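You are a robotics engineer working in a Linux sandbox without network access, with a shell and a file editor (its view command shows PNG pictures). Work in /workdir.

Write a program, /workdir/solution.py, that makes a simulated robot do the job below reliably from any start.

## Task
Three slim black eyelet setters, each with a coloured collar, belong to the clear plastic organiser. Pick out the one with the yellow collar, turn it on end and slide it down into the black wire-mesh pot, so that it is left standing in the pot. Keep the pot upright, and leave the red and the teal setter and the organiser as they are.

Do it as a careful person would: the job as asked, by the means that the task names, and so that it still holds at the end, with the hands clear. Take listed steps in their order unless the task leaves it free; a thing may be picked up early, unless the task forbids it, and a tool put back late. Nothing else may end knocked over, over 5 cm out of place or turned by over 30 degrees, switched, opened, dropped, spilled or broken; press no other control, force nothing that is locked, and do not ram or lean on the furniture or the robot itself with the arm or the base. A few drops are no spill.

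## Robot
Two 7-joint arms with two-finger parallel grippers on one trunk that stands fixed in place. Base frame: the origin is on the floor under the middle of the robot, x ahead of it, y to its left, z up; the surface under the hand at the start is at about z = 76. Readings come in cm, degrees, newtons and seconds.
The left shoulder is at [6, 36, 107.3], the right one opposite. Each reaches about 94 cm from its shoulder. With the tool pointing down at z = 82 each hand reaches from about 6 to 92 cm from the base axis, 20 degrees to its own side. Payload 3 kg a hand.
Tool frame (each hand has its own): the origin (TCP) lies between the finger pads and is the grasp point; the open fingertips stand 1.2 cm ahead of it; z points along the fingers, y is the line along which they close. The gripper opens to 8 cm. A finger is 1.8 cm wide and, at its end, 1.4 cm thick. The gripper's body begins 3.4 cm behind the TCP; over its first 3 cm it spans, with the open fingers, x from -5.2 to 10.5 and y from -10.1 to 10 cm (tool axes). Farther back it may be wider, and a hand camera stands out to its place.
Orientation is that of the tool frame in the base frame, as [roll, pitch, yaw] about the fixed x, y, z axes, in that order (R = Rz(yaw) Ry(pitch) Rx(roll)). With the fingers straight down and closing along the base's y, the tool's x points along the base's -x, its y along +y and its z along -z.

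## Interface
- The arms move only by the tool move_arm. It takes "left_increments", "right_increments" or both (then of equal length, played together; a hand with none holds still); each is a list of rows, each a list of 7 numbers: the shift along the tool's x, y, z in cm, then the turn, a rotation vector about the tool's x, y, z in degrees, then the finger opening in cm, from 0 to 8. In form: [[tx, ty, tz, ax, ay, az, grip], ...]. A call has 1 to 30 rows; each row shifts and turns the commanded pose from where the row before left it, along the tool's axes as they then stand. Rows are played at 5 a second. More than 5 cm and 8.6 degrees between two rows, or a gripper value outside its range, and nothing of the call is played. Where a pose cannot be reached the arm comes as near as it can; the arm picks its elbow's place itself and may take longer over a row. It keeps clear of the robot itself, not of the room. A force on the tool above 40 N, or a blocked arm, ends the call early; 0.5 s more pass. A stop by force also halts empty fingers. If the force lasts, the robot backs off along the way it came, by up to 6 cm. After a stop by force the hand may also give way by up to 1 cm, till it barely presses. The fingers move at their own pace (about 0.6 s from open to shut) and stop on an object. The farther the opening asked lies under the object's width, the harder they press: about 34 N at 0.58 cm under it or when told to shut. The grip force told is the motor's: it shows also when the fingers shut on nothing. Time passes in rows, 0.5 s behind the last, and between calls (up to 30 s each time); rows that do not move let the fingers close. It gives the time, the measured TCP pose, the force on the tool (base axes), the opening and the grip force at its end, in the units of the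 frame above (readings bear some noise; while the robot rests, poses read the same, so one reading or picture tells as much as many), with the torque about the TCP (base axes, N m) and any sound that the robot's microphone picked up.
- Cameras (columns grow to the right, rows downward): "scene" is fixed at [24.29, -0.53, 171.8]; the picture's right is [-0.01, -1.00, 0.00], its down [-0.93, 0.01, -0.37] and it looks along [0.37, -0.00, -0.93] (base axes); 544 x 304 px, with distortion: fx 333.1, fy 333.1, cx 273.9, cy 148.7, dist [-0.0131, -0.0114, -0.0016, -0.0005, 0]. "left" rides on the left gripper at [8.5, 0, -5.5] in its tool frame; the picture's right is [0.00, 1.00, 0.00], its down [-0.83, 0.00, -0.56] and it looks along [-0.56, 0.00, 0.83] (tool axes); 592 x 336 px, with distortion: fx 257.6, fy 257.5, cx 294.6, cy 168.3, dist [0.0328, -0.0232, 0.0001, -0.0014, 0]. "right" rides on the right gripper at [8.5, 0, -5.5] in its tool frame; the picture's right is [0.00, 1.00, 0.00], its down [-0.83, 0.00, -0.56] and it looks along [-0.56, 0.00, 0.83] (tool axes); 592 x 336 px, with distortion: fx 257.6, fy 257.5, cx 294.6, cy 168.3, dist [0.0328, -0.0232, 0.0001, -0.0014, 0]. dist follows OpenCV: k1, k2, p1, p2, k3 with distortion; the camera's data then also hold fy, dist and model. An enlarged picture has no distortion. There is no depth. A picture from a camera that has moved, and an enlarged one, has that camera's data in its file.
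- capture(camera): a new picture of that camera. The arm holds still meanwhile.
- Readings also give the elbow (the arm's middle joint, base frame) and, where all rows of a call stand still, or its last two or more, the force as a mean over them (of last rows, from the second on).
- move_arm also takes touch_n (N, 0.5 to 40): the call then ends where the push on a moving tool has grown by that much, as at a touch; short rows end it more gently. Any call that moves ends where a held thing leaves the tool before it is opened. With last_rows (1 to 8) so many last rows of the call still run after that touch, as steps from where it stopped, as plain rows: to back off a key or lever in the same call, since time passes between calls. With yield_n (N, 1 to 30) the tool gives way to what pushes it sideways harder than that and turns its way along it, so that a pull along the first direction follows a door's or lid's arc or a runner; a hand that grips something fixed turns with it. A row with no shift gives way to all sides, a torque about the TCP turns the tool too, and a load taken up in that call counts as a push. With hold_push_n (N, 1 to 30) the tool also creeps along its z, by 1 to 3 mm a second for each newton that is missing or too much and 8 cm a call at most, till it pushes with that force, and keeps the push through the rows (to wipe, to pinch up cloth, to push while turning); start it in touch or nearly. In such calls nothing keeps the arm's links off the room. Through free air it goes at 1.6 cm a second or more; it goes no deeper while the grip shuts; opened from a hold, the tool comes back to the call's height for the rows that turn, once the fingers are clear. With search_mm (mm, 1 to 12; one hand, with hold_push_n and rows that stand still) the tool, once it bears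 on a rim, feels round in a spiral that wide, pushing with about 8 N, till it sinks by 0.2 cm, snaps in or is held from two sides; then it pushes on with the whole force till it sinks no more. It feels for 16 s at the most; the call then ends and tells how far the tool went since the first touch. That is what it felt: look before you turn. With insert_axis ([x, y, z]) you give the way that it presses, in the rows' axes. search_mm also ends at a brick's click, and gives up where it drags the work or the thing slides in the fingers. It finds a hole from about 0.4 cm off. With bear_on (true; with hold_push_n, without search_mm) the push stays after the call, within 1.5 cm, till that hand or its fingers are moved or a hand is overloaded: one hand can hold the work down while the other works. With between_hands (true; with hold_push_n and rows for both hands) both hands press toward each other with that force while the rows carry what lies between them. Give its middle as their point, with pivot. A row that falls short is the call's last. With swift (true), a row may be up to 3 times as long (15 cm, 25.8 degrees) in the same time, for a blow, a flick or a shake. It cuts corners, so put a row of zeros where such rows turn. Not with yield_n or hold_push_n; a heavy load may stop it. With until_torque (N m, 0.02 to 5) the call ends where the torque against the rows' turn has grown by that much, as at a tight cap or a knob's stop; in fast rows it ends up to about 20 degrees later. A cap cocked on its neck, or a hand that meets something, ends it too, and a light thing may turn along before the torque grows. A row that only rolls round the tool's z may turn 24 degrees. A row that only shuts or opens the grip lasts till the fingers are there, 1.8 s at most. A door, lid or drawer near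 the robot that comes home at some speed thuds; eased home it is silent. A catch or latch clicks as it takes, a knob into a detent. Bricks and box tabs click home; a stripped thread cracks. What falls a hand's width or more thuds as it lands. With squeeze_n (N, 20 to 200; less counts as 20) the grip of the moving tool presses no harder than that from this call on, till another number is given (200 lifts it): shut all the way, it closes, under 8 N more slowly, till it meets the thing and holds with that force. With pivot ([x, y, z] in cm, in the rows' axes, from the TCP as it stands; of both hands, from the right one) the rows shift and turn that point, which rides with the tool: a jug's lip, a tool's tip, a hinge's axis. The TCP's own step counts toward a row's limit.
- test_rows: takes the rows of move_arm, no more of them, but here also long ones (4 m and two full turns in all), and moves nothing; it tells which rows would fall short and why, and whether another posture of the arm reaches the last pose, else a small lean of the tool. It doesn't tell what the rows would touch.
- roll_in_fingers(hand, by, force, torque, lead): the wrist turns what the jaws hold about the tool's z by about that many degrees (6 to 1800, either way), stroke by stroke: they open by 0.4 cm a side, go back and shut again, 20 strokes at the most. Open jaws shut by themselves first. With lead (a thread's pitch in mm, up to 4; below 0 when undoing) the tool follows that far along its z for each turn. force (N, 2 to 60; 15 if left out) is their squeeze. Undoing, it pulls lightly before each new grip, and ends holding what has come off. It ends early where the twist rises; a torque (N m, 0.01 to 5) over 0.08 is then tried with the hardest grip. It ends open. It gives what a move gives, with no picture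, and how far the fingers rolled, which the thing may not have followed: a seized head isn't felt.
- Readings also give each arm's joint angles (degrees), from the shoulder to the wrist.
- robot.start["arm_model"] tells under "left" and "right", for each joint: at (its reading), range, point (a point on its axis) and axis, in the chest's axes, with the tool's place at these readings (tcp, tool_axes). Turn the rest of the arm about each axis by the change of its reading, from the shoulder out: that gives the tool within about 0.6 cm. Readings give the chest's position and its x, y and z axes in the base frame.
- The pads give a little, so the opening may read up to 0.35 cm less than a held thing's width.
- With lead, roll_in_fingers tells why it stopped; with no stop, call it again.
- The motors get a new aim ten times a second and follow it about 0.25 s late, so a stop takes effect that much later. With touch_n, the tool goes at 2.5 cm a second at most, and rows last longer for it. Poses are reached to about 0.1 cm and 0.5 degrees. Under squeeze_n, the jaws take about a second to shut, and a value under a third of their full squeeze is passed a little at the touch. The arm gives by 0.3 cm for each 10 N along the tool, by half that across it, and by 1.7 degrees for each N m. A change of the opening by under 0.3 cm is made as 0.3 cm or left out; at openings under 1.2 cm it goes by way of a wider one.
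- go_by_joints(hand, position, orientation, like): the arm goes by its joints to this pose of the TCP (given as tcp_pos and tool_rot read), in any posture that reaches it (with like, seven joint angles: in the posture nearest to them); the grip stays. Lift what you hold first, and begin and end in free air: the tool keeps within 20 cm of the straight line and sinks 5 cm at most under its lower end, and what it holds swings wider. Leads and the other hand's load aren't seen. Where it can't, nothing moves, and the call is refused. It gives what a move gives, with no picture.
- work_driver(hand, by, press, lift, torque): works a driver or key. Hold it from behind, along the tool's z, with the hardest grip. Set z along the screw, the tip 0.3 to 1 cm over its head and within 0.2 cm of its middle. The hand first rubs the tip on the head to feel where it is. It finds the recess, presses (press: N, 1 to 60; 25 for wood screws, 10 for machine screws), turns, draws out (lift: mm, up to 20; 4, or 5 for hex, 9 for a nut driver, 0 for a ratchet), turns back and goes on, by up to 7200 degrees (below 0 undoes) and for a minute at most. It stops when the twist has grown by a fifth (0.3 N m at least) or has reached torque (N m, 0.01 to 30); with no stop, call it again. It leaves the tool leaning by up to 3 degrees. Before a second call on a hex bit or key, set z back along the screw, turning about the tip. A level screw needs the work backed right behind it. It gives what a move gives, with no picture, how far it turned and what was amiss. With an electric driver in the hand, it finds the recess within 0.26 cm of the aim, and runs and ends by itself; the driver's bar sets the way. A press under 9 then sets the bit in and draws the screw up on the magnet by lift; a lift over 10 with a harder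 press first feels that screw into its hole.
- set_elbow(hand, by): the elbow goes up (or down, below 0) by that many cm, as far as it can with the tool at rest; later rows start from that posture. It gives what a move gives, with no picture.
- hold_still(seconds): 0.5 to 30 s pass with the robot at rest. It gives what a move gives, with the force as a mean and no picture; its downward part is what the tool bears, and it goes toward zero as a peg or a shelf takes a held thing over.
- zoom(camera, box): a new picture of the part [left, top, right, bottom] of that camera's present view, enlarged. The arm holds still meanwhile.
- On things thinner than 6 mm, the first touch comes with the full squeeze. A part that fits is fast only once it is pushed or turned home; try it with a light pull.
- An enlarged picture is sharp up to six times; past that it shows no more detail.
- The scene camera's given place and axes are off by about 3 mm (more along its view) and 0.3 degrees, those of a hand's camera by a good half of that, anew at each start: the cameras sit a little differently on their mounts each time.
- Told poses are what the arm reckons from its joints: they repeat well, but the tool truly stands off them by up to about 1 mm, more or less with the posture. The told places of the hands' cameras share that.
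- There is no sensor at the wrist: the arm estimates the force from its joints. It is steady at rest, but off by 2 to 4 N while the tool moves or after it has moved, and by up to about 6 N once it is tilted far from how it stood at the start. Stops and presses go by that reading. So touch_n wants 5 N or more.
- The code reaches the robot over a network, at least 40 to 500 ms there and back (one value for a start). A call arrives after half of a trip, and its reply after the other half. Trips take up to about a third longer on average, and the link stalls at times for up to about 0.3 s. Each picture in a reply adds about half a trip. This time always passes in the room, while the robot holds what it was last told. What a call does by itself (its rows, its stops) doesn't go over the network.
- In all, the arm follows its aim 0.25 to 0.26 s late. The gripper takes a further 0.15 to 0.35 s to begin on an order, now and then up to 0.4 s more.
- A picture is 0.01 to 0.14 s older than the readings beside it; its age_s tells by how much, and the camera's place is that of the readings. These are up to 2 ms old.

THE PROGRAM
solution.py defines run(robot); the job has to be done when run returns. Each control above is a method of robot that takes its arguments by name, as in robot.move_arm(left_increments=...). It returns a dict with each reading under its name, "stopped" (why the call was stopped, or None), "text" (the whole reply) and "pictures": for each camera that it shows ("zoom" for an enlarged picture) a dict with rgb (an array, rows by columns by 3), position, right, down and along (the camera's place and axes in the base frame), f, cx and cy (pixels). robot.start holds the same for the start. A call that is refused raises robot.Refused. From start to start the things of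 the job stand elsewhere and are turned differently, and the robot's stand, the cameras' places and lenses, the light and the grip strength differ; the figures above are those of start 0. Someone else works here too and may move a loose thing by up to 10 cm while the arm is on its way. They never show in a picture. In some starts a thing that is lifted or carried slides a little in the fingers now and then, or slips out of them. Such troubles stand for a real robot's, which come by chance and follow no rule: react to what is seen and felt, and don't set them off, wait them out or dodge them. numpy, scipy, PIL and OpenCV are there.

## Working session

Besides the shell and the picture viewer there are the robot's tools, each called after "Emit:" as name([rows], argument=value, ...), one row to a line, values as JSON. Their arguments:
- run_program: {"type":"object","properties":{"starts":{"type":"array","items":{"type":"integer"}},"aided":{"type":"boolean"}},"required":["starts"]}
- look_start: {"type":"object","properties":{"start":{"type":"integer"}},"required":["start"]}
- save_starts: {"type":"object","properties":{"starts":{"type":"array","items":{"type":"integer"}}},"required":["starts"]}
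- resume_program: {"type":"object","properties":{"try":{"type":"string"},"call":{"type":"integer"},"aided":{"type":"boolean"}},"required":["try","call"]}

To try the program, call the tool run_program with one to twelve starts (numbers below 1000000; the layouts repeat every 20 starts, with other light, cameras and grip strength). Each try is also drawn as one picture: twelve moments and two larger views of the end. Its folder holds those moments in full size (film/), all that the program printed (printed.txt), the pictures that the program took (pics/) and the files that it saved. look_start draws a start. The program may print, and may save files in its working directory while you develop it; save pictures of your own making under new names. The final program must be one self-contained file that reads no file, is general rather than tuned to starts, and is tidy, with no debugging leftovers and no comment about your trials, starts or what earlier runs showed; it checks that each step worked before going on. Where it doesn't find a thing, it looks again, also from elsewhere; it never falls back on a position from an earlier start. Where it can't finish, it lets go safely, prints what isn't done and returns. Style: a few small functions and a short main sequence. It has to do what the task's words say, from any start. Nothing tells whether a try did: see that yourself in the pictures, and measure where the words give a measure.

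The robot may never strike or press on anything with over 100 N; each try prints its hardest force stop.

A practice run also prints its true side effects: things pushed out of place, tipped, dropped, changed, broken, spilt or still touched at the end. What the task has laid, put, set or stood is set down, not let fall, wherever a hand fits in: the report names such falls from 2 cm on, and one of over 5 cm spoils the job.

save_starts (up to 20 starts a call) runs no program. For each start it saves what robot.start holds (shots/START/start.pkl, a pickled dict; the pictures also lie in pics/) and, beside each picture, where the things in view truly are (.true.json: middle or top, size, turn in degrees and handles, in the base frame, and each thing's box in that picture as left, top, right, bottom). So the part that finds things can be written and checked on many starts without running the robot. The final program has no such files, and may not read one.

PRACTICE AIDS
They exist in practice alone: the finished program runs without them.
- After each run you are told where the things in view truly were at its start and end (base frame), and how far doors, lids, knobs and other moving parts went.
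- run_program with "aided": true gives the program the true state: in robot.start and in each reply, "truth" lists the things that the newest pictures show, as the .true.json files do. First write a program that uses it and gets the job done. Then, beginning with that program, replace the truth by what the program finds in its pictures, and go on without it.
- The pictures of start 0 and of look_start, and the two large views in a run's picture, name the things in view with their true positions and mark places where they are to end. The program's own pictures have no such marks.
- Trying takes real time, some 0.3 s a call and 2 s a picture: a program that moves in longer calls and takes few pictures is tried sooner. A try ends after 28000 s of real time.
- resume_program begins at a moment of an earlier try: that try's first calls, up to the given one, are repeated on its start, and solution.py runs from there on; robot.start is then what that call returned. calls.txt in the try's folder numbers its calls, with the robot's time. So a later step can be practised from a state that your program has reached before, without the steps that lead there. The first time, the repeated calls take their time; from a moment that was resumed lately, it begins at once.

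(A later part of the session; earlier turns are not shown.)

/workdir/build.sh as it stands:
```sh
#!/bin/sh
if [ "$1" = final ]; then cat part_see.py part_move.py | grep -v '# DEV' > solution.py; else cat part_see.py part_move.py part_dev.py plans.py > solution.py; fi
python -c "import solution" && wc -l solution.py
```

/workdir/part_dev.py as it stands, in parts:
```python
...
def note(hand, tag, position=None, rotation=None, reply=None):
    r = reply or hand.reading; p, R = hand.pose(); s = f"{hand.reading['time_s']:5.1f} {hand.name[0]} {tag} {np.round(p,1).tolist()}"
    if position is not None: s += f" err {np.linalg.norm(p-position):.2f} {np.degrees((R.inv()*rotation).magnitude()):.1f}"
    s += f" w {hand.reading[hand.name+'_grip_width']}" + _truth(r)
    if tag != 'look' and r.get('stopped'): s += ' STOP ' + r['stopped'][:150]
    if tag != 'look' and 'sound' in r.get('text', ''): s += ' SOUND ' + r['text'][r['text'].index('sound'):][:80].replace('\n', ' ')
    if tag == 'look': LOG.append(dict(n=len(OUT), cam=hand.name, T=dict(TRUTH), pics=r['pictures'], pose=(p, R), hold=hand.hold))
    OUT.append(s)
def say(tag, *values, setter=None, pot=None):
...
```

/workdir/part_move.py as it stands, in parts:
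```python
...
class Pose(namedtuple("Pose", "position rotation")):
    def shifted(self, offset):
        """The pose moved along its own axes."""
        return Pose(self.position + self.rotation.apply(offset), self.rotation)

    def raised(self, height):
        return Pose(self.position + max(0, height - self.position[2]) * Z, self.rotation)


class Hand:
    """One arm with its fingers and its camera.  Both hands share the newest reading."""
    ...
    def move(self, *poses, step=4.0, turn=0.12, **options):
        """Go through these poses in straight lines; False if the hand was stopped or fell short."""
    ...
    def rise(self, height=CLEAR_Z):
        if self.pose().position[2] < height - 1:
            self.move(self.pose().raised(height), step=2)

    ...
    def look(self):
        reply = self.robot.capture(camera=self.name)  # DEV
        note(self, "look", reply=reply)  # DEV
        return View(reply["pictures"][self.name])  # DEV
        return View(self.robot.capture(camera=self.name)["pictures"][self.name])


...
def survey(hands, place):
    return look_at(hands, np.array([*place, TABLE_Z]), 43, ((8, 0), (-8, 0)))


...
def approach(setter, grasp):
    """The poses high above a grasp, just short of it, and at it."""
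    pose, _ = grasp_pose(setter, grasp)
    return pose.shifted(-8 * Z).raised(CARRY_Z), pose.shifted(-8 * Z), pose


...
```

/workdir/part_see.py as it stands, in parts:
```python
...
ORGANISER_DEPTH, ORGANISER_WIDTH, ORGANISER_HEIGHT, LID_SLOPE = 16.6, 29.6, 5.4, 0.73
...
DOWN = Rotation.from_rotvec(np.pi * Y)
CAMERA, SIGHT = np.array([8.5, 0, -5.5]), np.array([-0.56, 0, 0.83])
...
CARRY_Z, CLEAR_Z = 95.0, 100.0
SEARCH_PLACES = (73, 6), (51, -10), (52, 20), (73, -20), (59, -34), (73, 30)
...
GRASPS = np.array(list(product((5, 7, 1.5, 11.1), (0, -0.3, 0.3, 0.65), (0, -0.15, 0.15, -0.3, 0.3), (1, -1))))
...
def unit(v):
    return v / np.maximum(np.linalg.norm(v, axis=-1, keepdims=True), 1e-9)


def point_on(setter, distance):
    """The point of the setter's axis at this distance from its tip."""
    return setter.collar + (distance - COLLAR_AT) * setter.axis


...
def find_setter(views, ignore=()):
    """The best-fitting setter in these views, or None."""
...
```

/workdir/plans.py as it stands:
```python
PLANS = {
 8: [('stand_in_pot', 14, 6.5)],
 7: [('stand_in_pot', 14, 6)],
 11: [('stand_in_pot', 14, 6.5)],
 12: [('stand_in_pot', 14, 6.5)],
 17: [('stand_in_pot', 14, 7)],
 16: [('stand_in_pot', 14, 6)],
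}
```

View /workdir/runs/020_start51/film.png

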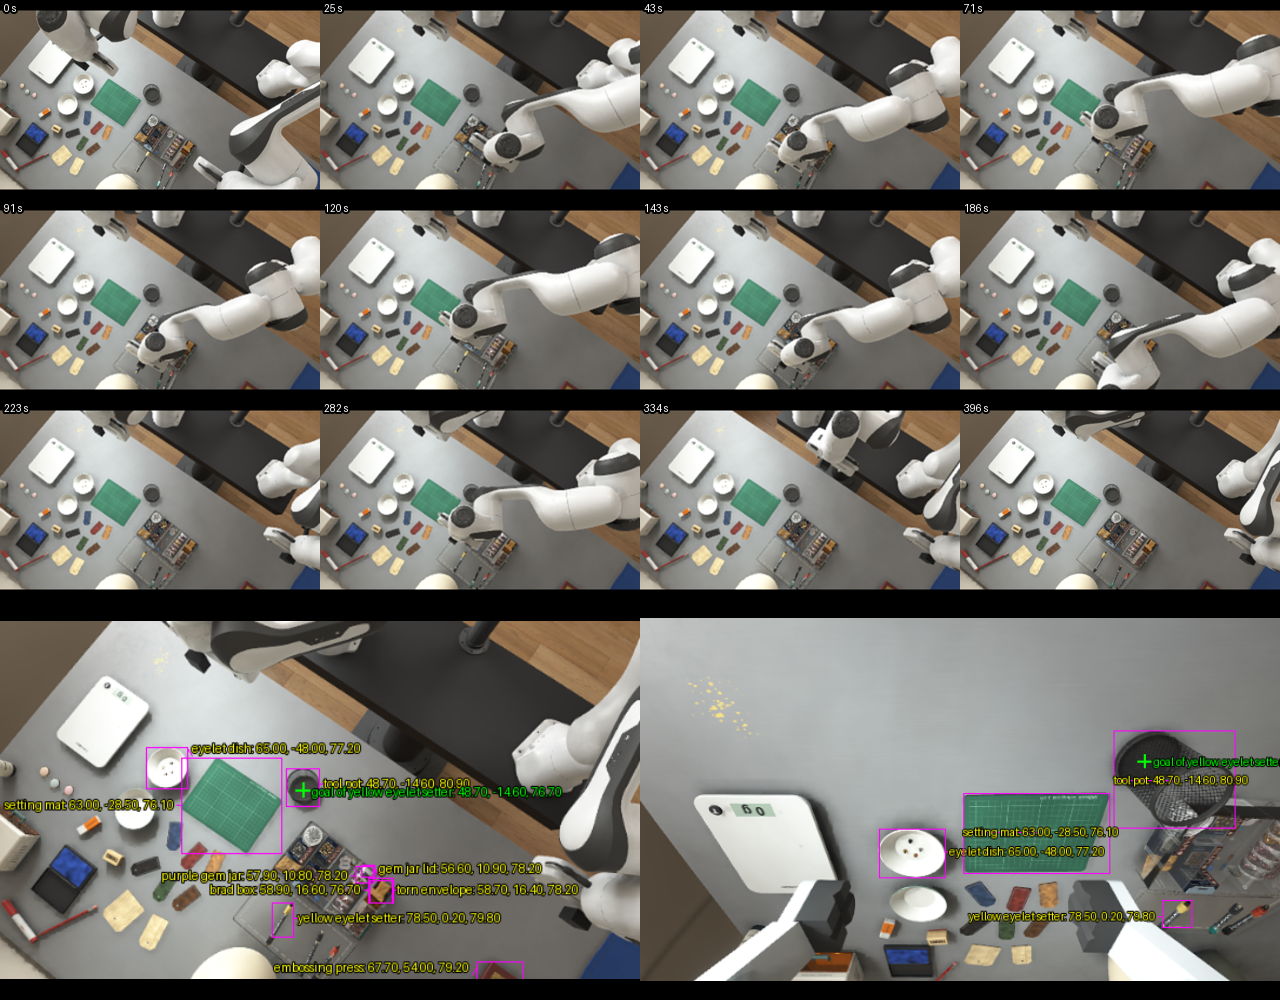

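```bash
cd /workdir && cat > t15.py <<'E'
import glob,re,sys,numpy as np
ax=np.array([np.cos(np.radians(33)),0,np.sin(np.radians(33))]); n=np.array([-ax[2],0,ax[0]])
out=[]
for d in sorted(glob.glob('runs/0*_start*')):
    if int(d[5:8])<int(sys.argv[1]): continue
    try: L=open(d+'/log.txt').read().splitlines()
    except: continue
    V=lambda s:np.array(eval(s))
    T=None;close=insp=g=None;o0=None
    for i,l in enumerate(L):
        m=re.search(r'yell(\[.*?\])',l)
        if m and T is None: T=V(m[1])
        m=re.search(r'org (\[.*?\])',l)
        if m and o0 is None: o0=V(m[1])
        if l.strip().startswith('close'): close=V(re.search(r'mid (\[.*?\])',l)[1]) if 'mid' in l else None
        if l.strip().startswith('grasp'): g=l.split('grasp')[1].replace(' ','')
        if l.strip().startswith('inspect'): insp=V(re.search(r'mid (\[.*?\])',l)[1])
        if ' fingers ' in l and insp is not None:
            tcp=V(re.search(r'fingers (\[.*?\])',l)[1]); o=re.search(r'org (\[.*?\])',l)
            out.append((d[5:],g,(close-T)@-n,(insp-T)@-n,(insp-T)@ax,(insp-T)[1],(tcp-T)@n,'STOP' in L[i-1],(V(o[1])-o0)[0] if o else 9));break
seen=set()
for r in sorted(out,key=lambda r:r[6]):
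    k=r[0].split('start')[1]
    if k in seen: continue
    seen.add(k)
    print('%-12s %-22s close %+.2f insp %+.2f ax %+.2f y %+.2f tcp_above %.2f %s org %+.1f'%r)
A=np.array([r[2:7] for r in out]);print(A.mean(0).round(2),A.std(0).round(2))
E
python t15.py 13
```

```text
016_start2   [5.0,0.0,0.0,1.0]      close +0.20 insp +0.25 ax -0.16 y -0.10 tcp_above 0.34 False org -0.1
019_start54  [5.0,0.0,0.0,1.0]      close +0.36 insp +0.44 ax -0.05 y -0.10 tcp_above 0.34 False org -0.1
014_start35  [5.0,0.0,0.0,0.0,1.0]  close +0.61 insp +0.67 ax -0.08 y +0.00 tcp_above 0.36 True org -0.1
015_start0   [5.0,0.0,0.0,1.0]      close +0.22 insp +0.22 ax -0.03 y -0.20 tcp_above 0.36 False org +0.0
019_start50  [5.0,0.0,0.0,1.0]      close +0.66 insp +0.72 ax +0.37 y -0.10 tcp_above 0.37 True org -0.1
014_start36  [5.0,0.0,0.0,0.0,1.0]  close +0.44 insp +0.61 ax +0.20 y -0.10 tcp_above 0.39 True org -0.1
020_start51  [5.0,0.0,0.0,1.0]      close +0.36 insp +0.41 ax +0.09 y -0.10 tcp_above 0.39 False org -0.1
013_start24  [5.0,0.0,0.0,0.0,1.0]  close +0.11 insp +0.17 ax -0.11 y -0.10 tcp_above 0.42 False org +0.0
014_start30  [5.0,0.0,0.0,0.0,1.0]  close +0.14 insp +0.22 ax -0.03 y +0.10 tcp_above 0.42 False org -0.1
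020_start47  [5.0,0.0,0.0,1.0]      close +0.34 insp +0.39 ax -0.13 y +0.20 tcp_above 0.42 False org +0.0
013_start23  [5.0,0.0,0.0,0.0,1.0]  close +0.36 insp +0.41 ax +0.09 y -0.20 tcp_above 0.42 False org -0.1
014_start27  [5.0,0.0,0.0,0.0,1.0]  close +0.64 insp +0.75 ax +0.23 y -0.20 tcp_above 0.42 True org -0.1
018_start11  [5.0,0.0,0.0,1.0]      close +0.50 insp +0.47 ax +0.17 y -0.10 tcp_above 0.42 False org -0.1
013_start5   [5.0,0.0,0.0,0.0,1.0]  close +0.44 insp +0.50 ax +0.03 y +0.00 tcp_above 0.45 True org -0.1
018_start16  [5.0,0.0,0.0,1.0]      close +0.17 insp +0.22 ax -0.03 y -0.10 tcp_above 0.45 False org +0.0
018_start17  [5.0,0.0,0.0,1.0]      close +0.36 insp +0.41 ax +0.09 y +0.10 tcp_above 0.45 True org -0.1
019_start43  [5.0,0.0,0.0,1.0]      close +0.31 insp +0.36 ax +0.00 y -0.20 tcp_above 0.45 True org -0.1
019_start44  [5.0,0.0,0.0,1.0]      close +0.25 insp +0.22 ax -0.03 y +0.20 tcp_above 0.45 False org -0.1
020_start49  [5.0,0.0,0.0,1.0]      close +0.39 insp +0.44 ax +0.31 y -0.20 tcp_above 0.45 True org -0.1
019_start37  [5.0,0.0,0.0,1.0]      close +0.20 insp +0.31 ax -0.08 y -0.10 tcp_above 0.47 False org -0.1
014_start29  [5.0,0.0,0.0,0.0,1.0]  close +0.25 insp +0.30 ax +0.28 y +0.00 tcp_above 0.48 False org -0.1
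018_start12  [5.0,0.0,0.0,1.0]      close +0.19 insp +0.25 ax +0.20 y -0.30 tcp_above 0.48 True org -0.1
013_start20  [5.0,0.0,0.0,0.0,1.0]  close +0.17 insp +0.14 ax +0.03 y -0.30 tcp_above 0.50 False org -0.1
014_start32  [5.0,0.0,0.0,0.0,1.0]  close +0.17 insp +0.17 ax -0.11 y +0.10 tcp_above 0.50 False org -0.1
020_start81  [5.0,0.0,0.0,1.0]      close +0.19 insp +0.19 ax +0.11 y -0.20 tcp_above 0.50 False org +0.0
014_start31  [5.0,0.0,0.0,0.0,1.0]  close -0.03 insp +0.03 ax +0.22 y +0.00 tcp_above 0.53 False org +0.0
017_start3   [5.0,0.0,0.0,1.0]      close +0.14 insp +0.14 ax +0.03 y +0.00 tcp_above 0.53 False org +0.0
019_start42  [5.0,0.0,0.0,1.0]      close +0.08 insp +0.08 ax -0.05 y -0.10 tcp_above 0.53 False org +0.0
017_start4   [5.0,0.0,0.0,1.0]      close +0.17 insp +0.08 ax -0.05 y +0.10 tcp_above 0.56 False org +0.0
013_start21  [5.0,0.0,0.0,0.0,1.0]  close +0.00 insp +0.14 ax +0.03 y -0.10 tcp_above 0.59 False org +0.0
016_start26  [5.0,0.0,0.0,1.0]      close +0.06 insp +0.03 ax -0.14 y +0.00 tcp_above 0.61 False org +0.0
019_start38  [5.0,0.0,0.0,1.0]      close +0.05 insp +0.11 ax +0.17 y -0.20 tcp_above 0.62 False org +0.0
020_start74  [5.0,0.0,-0.15,1.0]    close +0.55 insp +0.61 ax +0.20 y -0.40 tcp_above 0.62 True org -0.3
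016_start7   [5.0,0.0,0.0,1.0]      close +0.00 insp +0.00 ax +0.00 y +0.10 tcp_above 0.64 False org +0.0
019_start39  [5.0,0.0,0.0,1.0]      close -0.14 insp -0.08 ax +0.05 y -0.10 tcp_above 0.64 False org +0.0
020_start94  [5.0,0.0,0.0,1.0]      close +0.05 insp +0.05 ax +0.08 y -0.30 tcp_above 0.64 False org +0.0
020_start61  [5.0,0.0,-0.15,1.0]    close +0.58 insp +0.64 ax +0.06 y -0.10 tcp_above 0.67 True org -0.4
014_start33  [5.0,0.0,0.0,0.0,1.0]  close -0.03 insp -0.03 ax +0.14 y +0.10 tcp_above 0.70 False org +0.0
020_start41  [5.0,0.0,-0.15,1.0]    close +0.55 insp +0.61 ax +0.20 y +0.10 tcp_above 0.70 True org -0.1
013_start22  [5.0,0.0,0.0,0.0,1.0]  close -0.08 insp -0.08 ax +0.05 y +0.10 tcp_above 0.73 False org +0.0
017_start8   [5.0,0.0,0.0,1.0]      close -0.14 insp -0.05 ax -0.08 y -0.10 tcp_above 0.73 False org +0.0
019_start45  [5.0,0.0,0.0,1.0]      close +0.03 insp +0.08 ax +0.31 y -0.40 tcp_above 0.73 False org +0.0
014_start28  [5.0,0.0,0.0,0.0,1.0]  close -0.08 insp -0.03 ax +0.14 y -0.30 tcp_above 0.75 False org +0.0
019_start53  [5.0,0.0,0.0,1.0]      close -0.19 insp -0.19 ax -0.11 y +0.00 tcp_above 0.78 False org +0.0
020_start46  [5.0,0.0,0.0,1.0]      close -0.05 insp -0.05 ax -0.08 y -0.30 tcp_above 0.78 False org +0.0
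020_start48  [5.0,0.0,0.0,1.0]      close +0.03 insp +0.03 ax -0.14 y +0.00 tcp_above 0.78 False org -0.1
019_start40  [5.0,0.0,0.0,1.0]      close -0.20 insp -0.14 ax +0.33 y -0.10 tcp_above 0.78 False org +0.0
014_start25  [5.0,0.0,0.0,0.0,1.0]  close -0.16 insp -0.16 ax -0.25 y -0.20 tcp_above 0.80 False org +0.0
014_start34  [5.0,0.0,0.0,0.0,-1.0] close +0.25 insp -0.19 ax -0.11 y +0.00 tcp_above 0.92 False org +0.0
[ 0.19  0.21  0.05 -0.07  0.57] [0.24 0.25 0.15 0.14 0.16]
```

```bash
cd /workdir && cp plans.py plans_b.py && cat >> plans.py <<'E'
def _run(robot):
    reading = dict(robot.start)
    hands = Hand(robot, "left", reading), Hand(robot, "right", reading)
    note(hands[0], "look", reply=robot.start)
    guess = find_setter(survey(hands, SEARCH_PLACES[0]))
    say('setter?', setter=guess)
    hand = hands[0]
    target = point_on(guess, 4)
    u = unit(X + LID_SLOPE * Z)
    tilt = np.clip((target[0] - 63) / 55, 0, 0.4)
    for roll, t, d in ((-0.45, tilt, 26), (-0.25, tilt, 26), (0, tilt, 26), (0.25, tilt, 26), (0.45, tilt, 26), (0.7, tilt, 26), (0.45, tilt - 0.35, 26), (0, tilt - 0.35, 26), (-0.25, tilt - 0.35, 26)):
        aimed = Pose(target, Rotation.from_rotvec(-roll * u) * Rotation.from_rotvec(-t * Y) * DOWN)
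        hand.move(aimed.shifted(-CAMERA - d * SIGHT).raised(CARRY_Z))
        hand.look()
    hand.opening = 2.4
    above, near, _ = approach(guess, GRASPS[0])
    hand.move(above, near); hand.look(); hand.rise()
E
./build.sh
```

```text
807 solution.py
```

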